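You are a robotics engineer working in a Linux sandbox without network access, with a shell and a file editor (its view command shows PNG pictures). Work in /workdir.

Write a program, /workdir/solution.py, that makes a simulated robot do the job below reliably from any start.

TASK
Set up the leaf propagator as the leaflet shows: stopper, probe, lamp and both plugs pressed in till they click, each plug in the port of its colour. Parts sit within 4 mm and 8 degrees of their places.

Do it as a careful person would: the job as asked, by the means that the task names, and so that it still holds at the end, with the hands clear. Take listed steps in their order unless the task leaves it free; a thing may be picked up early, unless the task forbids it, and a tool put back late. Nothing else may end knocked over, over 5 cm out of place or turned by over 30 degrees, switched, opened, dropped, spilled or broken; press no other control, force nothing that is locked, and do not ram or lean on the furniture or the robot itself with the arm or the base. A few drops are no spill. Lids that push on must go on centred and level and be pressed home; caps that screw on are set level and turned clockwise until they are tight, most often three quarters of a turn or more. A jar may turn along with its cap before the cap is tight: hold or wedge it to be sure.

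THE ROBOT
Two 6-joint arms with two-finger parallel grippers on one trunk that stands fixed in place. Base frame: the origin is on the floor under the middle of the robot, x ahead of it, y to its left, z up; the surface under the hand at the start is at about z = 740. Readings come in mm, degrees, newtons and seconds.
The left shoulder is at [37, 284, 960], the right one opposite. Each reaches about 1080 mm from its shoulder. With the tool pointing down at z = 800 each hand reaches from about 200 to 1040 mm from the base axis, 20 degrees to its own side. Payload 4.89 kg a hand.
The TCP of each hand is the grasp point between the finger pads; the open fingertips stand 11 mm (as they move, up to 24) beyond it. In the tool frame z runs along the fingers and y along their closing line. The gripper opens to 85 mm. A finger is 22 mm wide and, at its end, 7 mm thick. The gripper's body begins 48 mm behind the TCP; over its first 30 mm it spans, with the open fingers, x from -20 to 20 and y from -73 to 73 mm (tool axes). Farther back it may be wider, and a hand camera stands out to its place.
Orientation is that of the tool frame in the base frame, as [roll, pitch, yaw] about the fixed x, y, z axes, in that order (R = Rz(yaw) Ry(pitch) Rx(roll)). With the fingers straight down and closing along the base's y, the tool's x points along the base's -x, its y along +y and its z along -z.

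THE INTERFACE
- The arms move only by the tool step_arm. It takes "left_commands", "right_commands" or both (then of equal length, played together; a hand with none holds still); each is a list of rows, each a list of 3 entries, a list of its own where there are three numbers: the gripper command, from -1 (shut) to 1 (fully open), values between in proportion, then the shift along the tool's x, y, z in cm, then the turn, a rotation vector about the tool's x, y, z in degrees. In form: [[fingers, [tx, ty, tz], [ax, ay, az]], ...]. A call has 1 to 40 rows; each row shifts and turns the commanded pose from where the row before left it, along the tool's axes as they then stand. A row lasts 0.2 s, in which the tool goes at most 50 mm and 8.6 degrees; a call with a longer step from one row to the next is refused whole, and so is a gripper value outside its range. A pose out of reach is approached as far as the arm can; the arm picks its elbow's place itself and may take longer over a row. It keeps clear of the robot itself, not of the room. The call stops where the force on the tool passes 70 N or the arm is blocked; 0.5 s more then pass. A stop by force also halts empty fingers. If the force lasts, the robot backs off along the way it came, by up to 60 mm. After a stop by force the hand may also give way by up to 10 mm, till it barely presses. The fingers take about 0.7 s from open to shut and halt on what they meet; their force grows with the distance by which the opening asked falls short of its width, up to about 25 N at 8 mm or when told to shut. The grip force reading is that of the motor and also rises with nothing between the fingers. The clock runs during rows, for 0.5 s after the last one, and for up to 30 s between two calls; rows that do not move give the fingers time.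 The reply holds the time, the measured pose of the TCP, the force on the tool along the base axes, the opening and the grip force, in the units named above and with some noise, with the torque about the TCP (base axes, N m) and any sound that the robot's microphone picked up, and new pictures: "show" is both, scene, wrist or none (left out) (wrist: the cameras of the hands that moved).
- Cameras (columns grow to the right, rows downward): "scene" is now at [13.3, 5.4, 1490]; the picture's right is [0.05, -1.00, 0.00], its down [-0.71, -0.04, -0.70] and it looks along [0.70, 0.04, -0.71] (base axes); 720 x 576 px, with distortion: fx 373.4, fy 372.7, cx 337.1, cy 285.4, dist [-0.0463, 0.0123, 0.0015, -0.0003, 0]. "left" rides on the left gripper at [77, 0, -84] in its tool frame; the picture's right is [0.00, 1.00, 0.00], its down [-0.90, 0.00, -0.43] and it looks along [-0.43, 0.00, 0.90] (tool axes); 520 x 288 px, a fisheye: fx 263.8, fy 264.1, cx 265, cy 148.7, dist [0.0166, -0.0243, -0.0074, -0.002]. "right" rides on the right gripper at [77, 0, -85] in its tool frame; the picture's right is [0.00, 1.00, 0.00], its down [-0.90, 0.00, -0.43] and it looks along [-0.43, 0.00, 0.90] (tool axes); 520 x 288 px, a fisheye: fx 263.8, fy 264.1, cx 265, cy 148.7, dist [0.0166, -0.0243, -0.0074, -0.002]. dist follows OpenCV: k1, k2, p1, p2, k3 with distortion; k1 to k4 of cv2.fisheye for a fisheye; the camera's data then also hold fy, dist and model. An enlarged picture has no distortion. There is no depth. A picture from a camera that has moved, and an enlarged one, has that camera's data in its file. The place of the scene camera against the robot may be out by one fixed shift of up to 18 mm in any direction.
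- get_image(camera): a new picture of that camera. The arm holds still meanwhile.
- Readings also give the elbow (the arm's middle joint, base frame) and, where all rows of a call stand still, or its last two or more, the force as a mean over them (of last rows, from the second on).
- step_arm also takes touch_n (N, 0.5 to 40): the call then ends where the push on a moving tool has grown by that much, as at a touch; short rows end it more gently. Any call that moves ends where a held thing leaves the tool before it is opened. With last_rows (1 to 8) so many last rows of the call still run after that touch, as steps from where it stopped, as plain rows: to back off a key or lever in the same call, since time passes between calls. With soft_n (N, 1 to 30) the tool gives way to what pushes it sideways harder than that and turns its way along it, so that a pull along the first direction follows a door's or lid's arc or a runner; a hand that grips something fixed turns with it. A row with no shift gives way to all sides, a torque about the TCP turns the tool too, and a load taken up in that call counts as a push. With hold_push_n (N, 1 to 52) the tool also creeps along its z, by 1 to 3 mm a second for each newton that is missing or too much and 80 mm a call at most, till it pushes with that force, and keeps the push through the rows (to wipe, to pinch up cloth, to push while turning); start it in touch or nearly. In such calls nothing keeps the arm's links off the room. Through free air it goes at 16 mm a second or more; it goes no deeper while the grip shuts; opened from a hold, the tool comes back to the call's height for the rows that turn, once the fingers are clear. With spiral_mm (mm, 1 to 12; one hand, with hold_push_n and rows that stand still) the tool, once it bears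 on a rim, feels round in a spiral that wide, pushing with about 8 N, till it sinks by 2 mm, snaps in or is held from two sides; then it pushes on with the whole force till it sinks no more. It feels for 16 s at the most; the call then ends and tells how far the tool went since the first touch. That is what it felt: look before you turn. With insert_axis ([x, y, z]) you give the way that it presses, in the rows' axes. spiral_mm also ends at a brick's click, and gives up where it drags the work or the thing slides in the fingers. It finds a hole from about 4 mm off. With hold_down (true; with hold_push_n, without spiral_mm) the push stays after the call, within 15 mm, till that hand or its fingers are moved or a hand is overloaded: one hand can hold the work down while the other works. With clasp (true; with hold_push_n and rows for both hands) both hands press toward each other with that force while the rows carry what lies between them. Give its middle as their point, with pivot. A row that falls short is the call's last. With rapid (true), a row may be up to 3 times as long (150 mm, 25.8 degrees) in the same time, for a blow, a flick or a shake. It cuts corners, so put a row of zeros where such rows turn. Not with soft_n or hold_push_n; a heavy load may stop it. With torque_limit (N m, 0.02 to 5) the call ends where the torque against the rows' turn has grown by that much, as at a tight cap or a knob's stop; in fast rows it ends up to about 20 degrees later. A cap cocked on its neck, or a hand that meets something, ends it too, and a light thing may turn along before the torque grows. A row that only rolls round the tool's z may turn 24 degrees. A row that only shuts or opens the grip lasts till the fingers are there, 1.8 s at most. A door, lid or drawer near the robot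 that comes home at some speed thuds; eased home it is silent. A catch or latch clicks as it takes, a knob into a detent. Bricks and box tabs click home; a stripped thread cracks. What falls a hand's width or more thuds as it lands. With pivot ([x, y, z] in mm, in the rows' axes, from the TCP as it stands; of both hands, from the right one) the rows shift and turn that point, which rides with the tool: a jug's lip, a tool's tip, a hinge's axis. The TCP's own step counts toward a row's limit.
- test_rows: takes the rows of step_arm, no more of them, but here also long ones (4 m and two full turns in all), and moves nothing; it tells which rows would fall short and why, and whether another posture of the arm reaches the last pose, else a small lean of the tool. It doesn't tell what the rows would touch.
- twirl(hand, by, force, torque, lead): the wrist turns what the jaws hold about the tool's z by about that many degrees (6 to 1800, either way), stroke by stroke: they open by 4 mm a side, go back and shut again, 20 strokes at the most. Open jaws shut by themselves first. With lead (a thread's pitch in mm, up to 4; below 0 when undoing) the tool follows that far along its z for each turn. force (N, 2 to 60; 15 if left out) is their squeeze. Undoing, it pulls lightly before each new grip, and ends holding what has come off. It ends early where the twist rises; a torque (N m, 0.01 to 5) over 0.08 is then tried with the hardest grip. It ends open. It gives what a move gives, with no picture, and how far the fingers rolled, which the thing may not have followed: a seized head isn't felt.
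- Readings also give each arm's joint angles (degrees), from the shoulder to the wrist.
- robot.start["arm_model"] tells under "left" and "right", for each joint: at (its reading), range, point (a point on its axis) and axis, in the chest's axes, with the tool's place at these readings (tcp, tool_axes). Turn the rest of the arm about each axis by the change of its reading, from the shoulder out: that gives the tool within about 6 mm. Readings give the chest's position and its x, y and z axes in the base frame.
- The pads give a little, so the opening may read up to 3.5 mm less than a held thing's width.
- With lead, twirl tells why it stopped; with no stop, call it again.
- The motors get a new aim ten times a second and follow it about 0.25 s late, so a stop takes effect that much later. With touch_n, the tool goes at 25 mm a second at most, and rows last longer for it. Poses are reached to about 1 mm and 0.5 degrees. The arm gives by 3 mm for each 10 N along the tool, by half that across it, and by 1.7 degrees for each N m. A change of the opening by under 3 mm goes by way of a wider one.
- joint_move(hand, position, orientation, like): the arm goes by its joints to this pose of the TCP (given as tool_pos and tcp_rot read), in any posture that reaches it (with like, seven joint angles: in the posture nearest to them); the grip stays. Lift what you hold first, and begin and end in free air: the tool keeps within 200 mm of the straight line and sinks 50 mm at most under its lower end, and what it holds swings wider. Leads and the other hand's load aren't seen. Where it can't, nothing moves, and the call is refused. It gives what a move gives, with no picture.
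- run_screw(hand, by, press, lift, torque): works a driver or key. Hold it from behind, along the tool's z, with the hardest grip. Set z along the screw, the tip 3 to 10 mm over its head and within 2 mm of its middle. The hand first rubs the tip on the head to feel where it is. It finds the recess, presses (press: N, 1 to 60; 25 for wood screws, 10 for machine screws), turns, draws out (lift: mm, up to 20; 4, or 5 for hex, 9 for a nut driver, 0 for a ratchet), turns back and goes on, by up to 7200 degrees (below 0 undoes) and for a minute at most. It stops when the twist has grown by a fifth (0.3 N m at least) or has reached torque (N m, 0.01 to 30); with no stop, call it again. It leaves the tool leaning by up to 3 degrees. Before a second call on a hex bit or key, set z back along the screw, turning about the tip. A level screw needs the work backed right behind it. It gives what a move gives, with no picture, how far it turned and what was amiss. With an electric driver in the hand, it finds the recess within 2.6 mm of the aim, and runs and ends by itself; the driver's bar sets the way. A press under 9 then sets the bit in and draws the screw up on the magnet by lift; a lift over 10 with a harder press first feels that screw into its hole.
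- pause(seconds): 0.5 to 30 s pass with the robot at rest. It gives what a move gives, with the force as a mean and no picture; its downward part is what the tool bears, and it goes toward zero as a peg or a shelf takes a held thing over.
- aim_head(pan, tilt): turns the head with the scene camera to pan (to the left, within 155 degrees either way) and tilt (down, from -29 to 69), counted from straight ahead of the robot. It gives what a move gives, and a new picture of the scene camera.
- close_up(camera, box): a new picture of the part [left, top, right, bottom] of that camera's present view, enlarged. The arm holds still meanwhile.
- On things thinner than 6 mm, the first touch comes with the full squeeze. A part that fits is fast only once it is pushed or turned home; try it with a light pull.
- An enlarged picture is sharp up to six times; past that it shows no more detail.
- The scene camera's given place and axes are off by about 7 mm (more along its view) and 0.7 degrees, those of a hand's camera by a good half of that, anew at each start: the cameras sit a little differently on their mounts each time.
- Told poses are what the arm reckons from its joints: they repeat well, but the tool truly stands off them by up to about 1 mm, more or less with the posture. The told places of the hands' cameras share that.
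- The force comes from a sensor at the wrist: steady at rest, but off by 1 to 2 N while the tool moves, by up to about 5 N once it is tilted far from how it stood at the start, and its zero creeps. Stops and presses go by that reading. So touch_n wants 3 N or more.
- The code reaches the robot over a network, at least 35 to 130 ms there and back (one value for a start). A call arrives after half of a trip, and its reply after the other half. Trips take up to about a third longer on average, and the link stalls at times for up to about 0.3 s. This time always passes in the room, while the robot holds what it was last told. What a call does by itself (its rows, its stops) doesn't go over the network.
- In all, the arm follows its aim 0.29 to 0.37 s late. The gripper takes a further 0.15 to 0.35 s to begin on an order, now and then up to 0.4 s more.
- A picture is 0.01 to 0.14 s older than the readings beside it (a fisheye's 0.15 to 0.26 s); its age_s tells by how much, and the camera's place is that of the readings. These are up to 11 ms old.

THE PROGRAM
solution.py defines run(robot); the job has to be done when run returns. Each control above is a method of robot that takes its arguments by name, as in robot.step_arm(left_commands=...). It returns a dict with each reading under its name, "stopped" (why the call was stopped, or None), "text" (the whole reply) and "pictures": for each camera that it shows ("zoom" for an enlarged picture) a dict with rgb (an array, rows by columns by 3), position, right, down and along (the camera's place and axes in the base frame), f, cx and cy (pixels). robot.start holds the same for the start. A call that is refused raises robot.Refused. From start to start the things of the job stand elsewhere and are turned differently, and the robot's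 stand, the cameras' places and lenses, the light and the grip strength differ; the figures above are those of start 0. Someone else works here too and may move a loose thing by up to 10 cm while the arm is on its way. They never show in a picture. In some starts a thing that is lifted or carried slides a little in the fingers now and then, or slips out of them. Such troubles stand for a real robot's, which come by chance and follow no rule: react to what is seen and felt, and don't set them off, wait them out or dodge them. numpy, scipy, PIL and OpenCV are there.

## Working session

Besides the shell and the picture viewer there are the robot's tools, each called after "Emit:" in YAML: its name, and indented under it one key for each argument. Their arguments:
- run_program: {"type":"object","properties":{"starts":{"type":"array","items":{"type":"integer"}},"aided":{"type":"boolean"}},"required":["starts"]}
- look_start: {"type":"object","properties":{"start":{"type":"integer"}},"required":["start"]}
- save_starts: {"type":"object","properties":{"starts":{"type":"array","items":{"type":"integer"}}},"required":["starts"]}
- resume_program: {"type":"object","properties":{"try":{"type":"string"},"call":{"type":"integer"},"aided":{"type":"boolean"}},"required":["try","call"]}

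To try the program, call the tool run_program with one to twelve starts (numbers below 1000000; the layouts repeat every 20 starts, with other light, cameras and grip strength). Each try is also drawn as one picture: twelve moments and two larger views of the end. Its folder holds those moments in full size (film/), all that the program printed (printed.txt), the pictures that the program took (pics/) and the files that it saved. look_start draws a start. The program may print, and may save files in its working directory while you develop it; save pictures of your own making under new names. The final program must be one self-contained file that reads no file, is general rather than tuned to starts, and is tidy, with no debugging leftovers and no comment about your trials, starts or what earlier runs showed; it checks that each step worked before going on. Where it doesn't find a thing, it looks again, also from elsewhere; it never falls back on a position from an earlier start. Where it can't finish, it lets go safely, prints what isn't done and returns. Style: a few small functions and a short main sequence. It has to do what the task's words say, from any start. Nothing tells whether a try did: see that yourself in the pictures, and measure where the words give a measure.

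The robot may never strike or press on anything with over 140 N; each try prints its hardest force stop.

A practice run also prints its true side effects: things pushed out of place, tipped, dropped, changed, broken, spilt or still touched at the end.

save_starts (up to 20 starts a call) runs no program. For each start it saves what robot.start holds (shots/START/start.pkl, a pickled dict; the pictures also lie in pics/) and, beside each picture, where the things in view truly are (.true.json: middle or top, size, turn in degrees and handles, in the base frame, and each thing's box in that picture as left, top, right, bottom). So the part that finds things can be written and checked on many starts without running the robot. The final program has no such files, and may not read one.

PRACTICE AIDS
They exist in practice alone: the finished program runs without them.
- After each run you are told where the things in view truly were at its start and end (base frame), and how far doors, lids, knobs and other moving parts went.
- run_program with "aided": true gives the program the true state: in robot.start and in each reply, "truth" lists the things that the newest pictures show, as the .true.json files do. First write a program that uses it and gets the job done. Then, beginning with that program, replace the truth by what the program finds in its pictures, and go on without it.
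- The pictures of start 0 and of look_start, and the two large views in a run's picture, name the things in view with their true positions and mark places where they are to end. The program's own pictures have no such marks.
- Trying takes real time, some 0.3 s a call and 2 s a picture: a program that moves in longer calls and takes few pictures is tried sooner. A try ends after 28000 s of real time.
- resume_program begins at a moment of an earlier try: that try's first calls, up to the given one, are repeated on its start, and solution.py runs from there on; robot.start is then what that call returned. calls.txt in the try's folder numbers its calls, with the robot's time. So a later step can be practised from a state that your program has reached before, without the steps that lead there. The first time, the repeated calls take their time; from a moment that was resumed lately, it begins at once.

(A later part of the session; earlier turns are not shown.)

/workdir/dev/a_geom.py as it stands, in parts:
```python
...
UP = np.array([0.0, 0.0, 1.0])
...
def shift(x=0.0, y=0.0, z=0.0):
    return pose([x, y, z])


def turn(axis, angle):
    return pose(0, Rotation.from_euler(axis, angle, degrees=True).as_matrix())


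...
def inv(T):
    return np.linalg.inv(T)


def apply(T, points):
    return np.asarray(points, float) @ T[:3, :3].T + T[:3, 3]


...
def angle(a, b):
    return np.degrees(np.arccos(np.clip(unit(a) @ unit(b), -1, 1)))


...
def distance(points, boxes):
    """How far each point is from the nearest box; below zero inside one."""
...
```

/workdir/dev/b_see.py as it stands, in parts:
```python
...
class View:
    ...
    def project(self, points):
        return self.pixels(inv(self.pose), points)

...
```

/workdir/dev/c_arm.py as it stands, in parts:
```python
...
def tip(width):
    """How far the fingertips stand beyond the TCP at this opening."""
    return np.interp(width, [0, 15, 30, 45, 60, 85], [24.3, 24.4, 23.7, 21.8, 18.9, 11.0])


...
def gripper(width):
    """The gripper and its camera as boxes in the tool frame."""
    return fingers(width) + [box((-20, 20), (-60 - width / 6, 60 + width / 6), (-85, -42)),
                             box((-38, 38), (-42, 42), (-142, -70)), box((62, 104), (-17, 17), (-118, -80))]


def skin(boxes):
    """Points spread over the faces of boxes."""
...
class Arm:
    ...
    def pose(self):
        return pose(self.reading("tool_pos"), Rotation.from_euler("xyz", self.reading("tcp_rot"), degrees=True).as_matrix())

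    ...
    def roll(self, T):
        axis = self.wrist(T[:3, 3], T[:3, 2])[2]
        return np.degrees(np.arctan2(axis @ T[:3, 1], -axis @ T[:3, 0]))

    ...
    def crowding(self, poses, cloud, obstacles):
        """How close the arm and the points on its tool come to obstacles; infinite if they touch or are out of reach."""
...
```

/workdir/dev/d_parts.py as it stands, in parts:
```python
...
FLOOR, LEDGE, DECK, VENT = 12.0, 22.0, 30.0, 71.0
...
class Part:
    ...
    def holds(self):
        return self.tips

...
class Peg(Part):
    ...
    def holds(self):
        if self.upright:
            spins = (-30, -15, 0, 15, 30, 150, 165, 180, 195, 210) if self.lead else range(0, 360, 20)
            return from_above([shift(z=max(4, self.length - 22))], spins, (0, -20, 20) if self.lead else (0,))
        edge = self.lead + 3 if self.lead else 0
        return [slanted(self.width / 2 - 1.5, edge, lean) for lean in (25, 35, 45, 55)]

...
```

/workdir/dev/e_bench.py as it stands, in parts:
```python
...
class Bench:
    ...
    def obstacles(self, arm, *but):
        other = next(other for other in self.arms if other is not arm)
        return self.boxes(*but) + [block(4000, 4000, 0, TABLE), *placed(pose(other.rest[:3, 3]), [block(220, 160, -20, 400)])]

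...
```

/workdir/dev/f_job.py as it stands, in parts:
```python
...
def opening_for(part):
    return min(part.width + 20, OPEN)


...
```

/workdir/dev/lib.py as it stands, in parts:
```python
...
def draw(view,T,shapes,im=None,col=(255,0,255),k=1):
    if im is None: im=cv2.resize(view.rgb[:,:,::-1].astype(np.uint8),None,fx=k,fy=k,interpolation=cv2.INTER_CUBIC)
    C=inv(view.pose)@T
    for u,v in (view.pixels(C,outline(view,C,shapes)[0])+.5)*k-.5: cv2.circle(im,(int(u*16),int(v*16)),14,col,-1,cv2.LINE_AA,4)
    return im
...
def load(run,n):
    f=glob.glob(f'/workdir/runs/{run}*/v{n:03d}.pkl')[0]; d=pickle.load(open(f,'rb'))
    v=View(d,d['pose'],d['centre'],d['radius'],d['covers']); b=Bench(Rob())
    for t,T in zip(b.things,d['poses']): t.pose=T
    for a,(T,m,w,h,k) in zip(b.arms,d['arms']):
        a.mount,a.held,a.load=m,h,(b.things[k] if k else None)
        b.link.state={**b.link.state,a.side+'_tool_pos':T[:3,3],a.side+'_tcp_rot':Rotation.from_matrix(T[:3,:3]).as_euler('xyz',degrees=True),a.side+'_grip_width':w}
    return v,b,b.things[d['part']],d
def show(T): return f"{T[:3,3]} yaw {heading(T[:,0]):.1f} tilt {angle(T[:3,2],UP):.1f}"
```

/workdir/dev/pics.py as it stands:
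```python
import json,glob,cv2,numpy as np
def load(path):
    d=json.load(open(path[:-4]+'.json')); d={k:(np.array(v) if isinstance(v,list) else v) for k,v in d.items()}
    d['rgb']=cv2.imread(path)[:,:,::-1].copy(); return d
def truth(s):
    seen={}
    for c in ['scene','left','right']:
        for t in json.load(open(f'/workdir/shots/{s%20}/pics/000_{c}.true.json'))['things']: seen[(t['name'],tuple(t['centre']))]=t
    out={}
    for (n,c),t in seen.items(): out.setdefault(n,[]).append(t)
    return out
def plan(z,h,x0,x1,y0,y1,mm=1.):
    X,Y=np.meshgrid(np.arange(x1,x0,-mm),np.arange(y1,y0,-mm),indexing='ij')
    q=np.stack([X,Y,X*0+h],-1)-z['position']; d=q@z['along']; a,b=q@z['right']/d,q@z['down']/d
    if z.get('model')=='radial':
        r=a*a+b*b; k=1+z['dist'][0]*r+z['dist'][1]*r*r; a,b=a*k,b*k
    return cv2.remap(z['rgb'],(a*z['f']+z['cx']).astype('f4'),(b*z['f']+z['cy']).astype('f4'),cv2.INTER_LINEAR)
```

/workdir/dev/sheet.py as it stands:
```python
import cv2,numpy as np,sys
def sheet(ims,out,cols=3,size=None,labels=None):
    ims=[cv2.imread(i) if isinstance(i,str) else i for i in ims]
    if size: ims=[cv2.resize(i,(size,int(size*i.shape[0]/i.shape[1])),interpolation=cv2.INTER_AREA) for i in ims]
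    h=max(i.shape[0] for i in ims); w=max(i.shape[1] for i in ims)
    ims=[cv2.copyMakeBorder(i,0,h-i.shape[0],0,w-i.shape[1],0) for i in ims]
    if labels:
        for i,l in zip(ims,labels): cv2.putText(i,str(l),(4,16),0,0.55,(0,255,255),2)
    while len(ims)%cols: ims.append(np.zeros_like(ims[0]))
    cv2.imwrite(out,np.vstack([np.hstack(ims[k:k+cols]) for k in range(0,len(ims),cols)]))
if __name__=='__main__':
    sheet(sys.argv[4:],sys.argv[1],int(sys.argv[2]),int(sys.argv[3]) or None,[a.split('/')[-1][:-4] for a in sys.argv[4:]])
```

View /tmp/a.png

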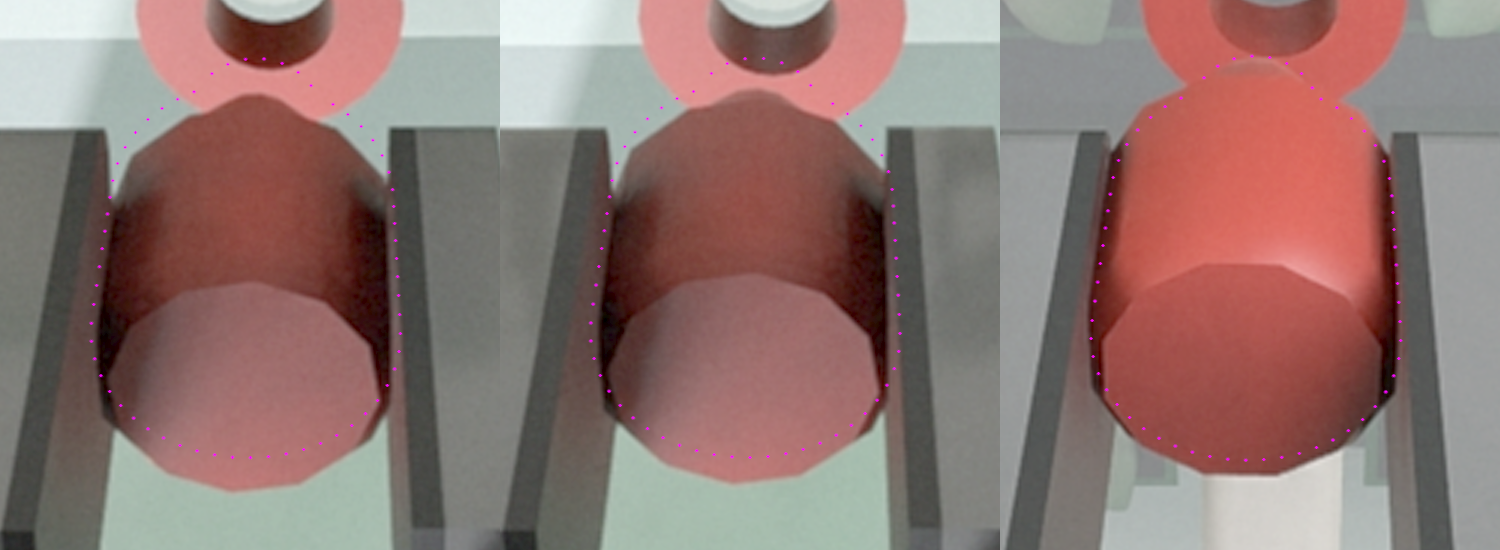

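```bash
cd /workdir/dev; grep calibrated ../runs/014*/printed.txt | cut -c1-200; cat > t9.py <<'E'
from lib import *
ims=[]
def pads(w,end):
    return [(np.array([[a*x,s*y,z] for a in(-1,1) for y in(w/2,w/2+7) for x,z in((8,end),(10.75,end-2.8),(10.75,end-37.2))]),'any') for s in(-1,1)]
for run,n in (('016',202),('015',225),('014_start7',171),('015',177)):
    v,b,p,d=load(run,n); arm=[a for a in b.arms if a.load][0]; v.covers=[]
    print(arm.side,arm.width,tip(arm.width))
    im=draw(v,arm.pose,pads(arm.width,tip(arm.width)-.8),k=2); u=(v.project(apply(arm.pose,[0,0,10]))*2).astype(int)
    c=im[max(u[1]-200,0):u[1]+250,max(u[0]-330,0):u[0]+330]; ims.append(np.clip((c/255.)**.6*255,0,255).astype('u1'))
sheet(ims,'/tmp/a.png',2)
E
python t9.py; ls ../runs/014_start4/pics | head -40 | tr '\n' ' '
```

```text
../runs/014_start4/printed.txt:[15 77s] calibrated left [ 3.3 -5.  -0.2] [598.7  35.  740. ] yaw -90.1 tilt 0.0 true [598.0, 35.0, 755.0] yaw -90.0 tilt 0 err [ 0.7 -0.  -0. ]
../runs/014_start4/printed.txt:[25 99s] calibrated right [ 4.7 -2.8 -6.2] [597.9  35.9 740.1] yaw -89.8 tilt 0.0 true [598.0, 35.0, 755.0] yaw -90.0 tilt 0 err [-0.1  0.9  0.1]
../runs/014_start7/printed.txt:[15 67s] calibrated left [ 5.5  4.3 -7.7] [599.7  34.7 739.8] yaw -89.9 tilt 0.0 true [599.0, 35.0, 755.0] yaw -90.0 tilt 0 err [ 0.7 -0.3 -0.2]
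../runs/014_start7/printed.txt:[25 92s] calibrated right [1.3 1.  1. ] [598.5  35.2 740.5] yaw -90.0 tilt 0.0 true [599.0, 35.0, 755.0] yaw -90.0 tilt 0 err [-0.5  0.2  0.5]
right 18.8 24.222666666666665
left 18.8 24.222666666666665
left 39.7 22.471333333333334
left 12.0 24.38
000_left.json 000_left.png 000_right.json 000_right.png 000_scene.json 000_scene.png 003_scene.json 003_scene.png 004_zoom.json 004_zoom.png 005_zoom.json 005_zoom.png 006_zoom.json 006_zoom.png 010_zoom.json 010_zoom.png 014_zoom.json 014_zoom.png 017_zoom.json 017_zoom.png 022_zoom.json 022_zoom.png 026_zoom.json 026_zoom.png 030_zoom.json 030_zoom.png 034_zoom.json 034_zoom.png 038_zoom.json 038_zoom.png 042_zoom.json 042_zoom.png 045_zoom.json 045_zoom.png 049_zoom.json 049_zoom.png 054_zoom.json 054_zoom.png 059_zoom.json 059_zoom.png 
```

View /tmp/a.png

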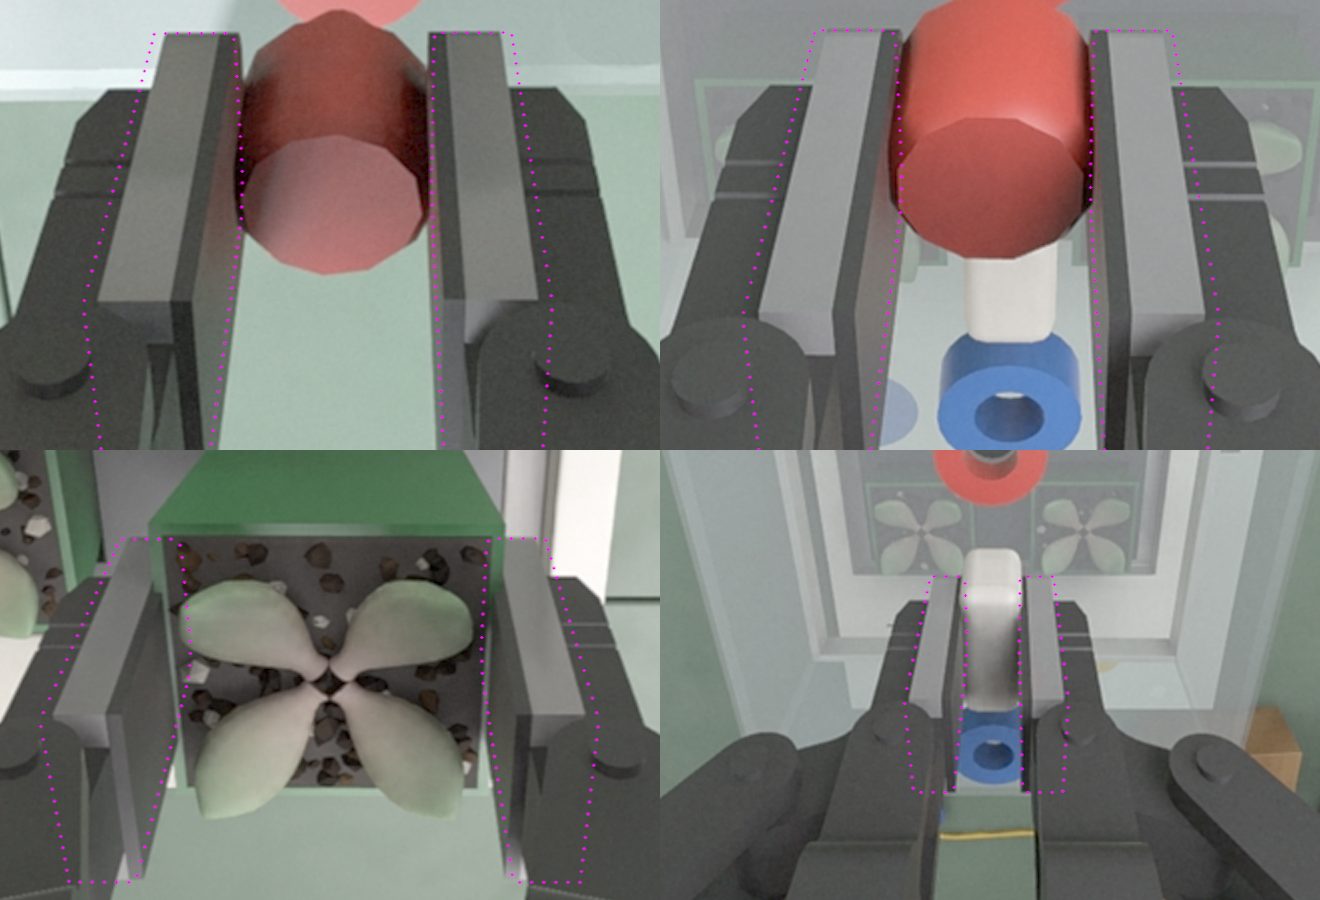

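```bash
cd /workdir/dev; cat > t9.py <<'E'
from lib import *
v,b,p,d=load('016',217); print(p.pose)
for t in b.things: print(t.name,show(t.pose))
arm=b.arms[1]; obs=b.obstacles(arm,p); wide=skin(gripper(opening_for(p)))
for tips in p.holds():
    held=inv(tips@shift(z=-tip(p.width))); g=p.pose@inv(held)
    print('lean',angle(g[:3,2],-UP),'roll',arm.roll(g),[arm.crowding([T],wide,obs) for T in (g,g@shift(z=-30),g@shift(z=-80))],distance(apply(g,wide),obs).min())
    goal=b.dome.pose@shift(40,0,VENT)
    print(np.array([arm.crowding([goal@turn('z',s)@inv(held)],wide,obs) for s in range(0,360,20)]))
E
python t9.py
```

```text
[[   0.1     0.85   -0.52  557.55]
 [  -0.18    0.53    0.83 -119.22]
 [   0.98    0.01    0.2   749.59]
 [   0.      0.      0.      1.  ]]
base [599.04  35.11 740.25] yaw -90.0 tilt 0.0
parts block [ 711.77 -248.04  740.09] yaw -84.3 tilt 0.0
leaflet [ 787.9  -315.62  740.08] yaw -88.3 tilt 0.0
wall [ 681.48 -582.65  740.1 ] yaw 179.7 tilt 0.0
grid [585.45  70.01 752.03] yaw 90.1 tilt 0.1
dome [585.07  69.98 762.72] yaw -89.6 tilt 0.3
lamp [ 709.86 -132.39  772.96] yaw -85.6 tilt 1.8
cell [616.18  39.42 752.5 ] yaw 0.0 tilt 0.0
cell [554.63  39.04 752.71] yaw 0.4 tilt 0.4
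cell [615.81 101.88 752.59] yaw 0.5 tilt 0.3
cell [553.72 100.21 752.55] yaw 0.0 tilt 0.2
stopper [583.37 114.6  830.19] yaw -9.3 tilt 0.1
probe [ 557.55 -119.22  749.59] yaw -61.1 tilt 78.3
blue plug [ 703.87 -323.29  772.52] yaw -175.0 tilt 0.6
yellow plug [ 694.91 -203.37  772.01] yaw 180.0 tilt 0.6
lean 13.318426070965707 roll -96.13933200006403 [inf, inf, np.float64(0.04562519842099018)] -5.073366934095304
[ inf  inf  inf 3.68  inf  inf  inf  inf  inf 2.35 3.77 4.88 3.83 3.44 2.74 1.67 1.15  inf]
lean 23.31130220277636 roll -92.14653520088024 [inf, inf, np.float64(0.010071535922647711)] -3.4020666323533817
[ inf  inf  inf 2.29 3.49  inf  inf  inf  inf 1.87 2.39 3.78 5.06 4.81 3.49 2.01 1.45  inf]
lean 33.308314685640205 roll -87.75649843112366 [inf, np.float64(5.722555000994452), np.float64(0.08138883688819448)] -3.9782765739651396
[ inf  inf 2.53 2.09 3.48 5.15  inf  inf 2.   1.62 2.   3.52 5.27 5.15 3.48 2.08 1.48 2.  ]
lean 43.306591189151035 roll -82.70628723589637 [inf, inf, np.float64(1.3940653460930308)] -5.898372584440622
[ inf  inf 1.85 2.05 3.29 4.84  inf 3.3  1.77 1.38 1.77 3.3  4.85 4.84 3.29 2.04 1.42 1.27]
```

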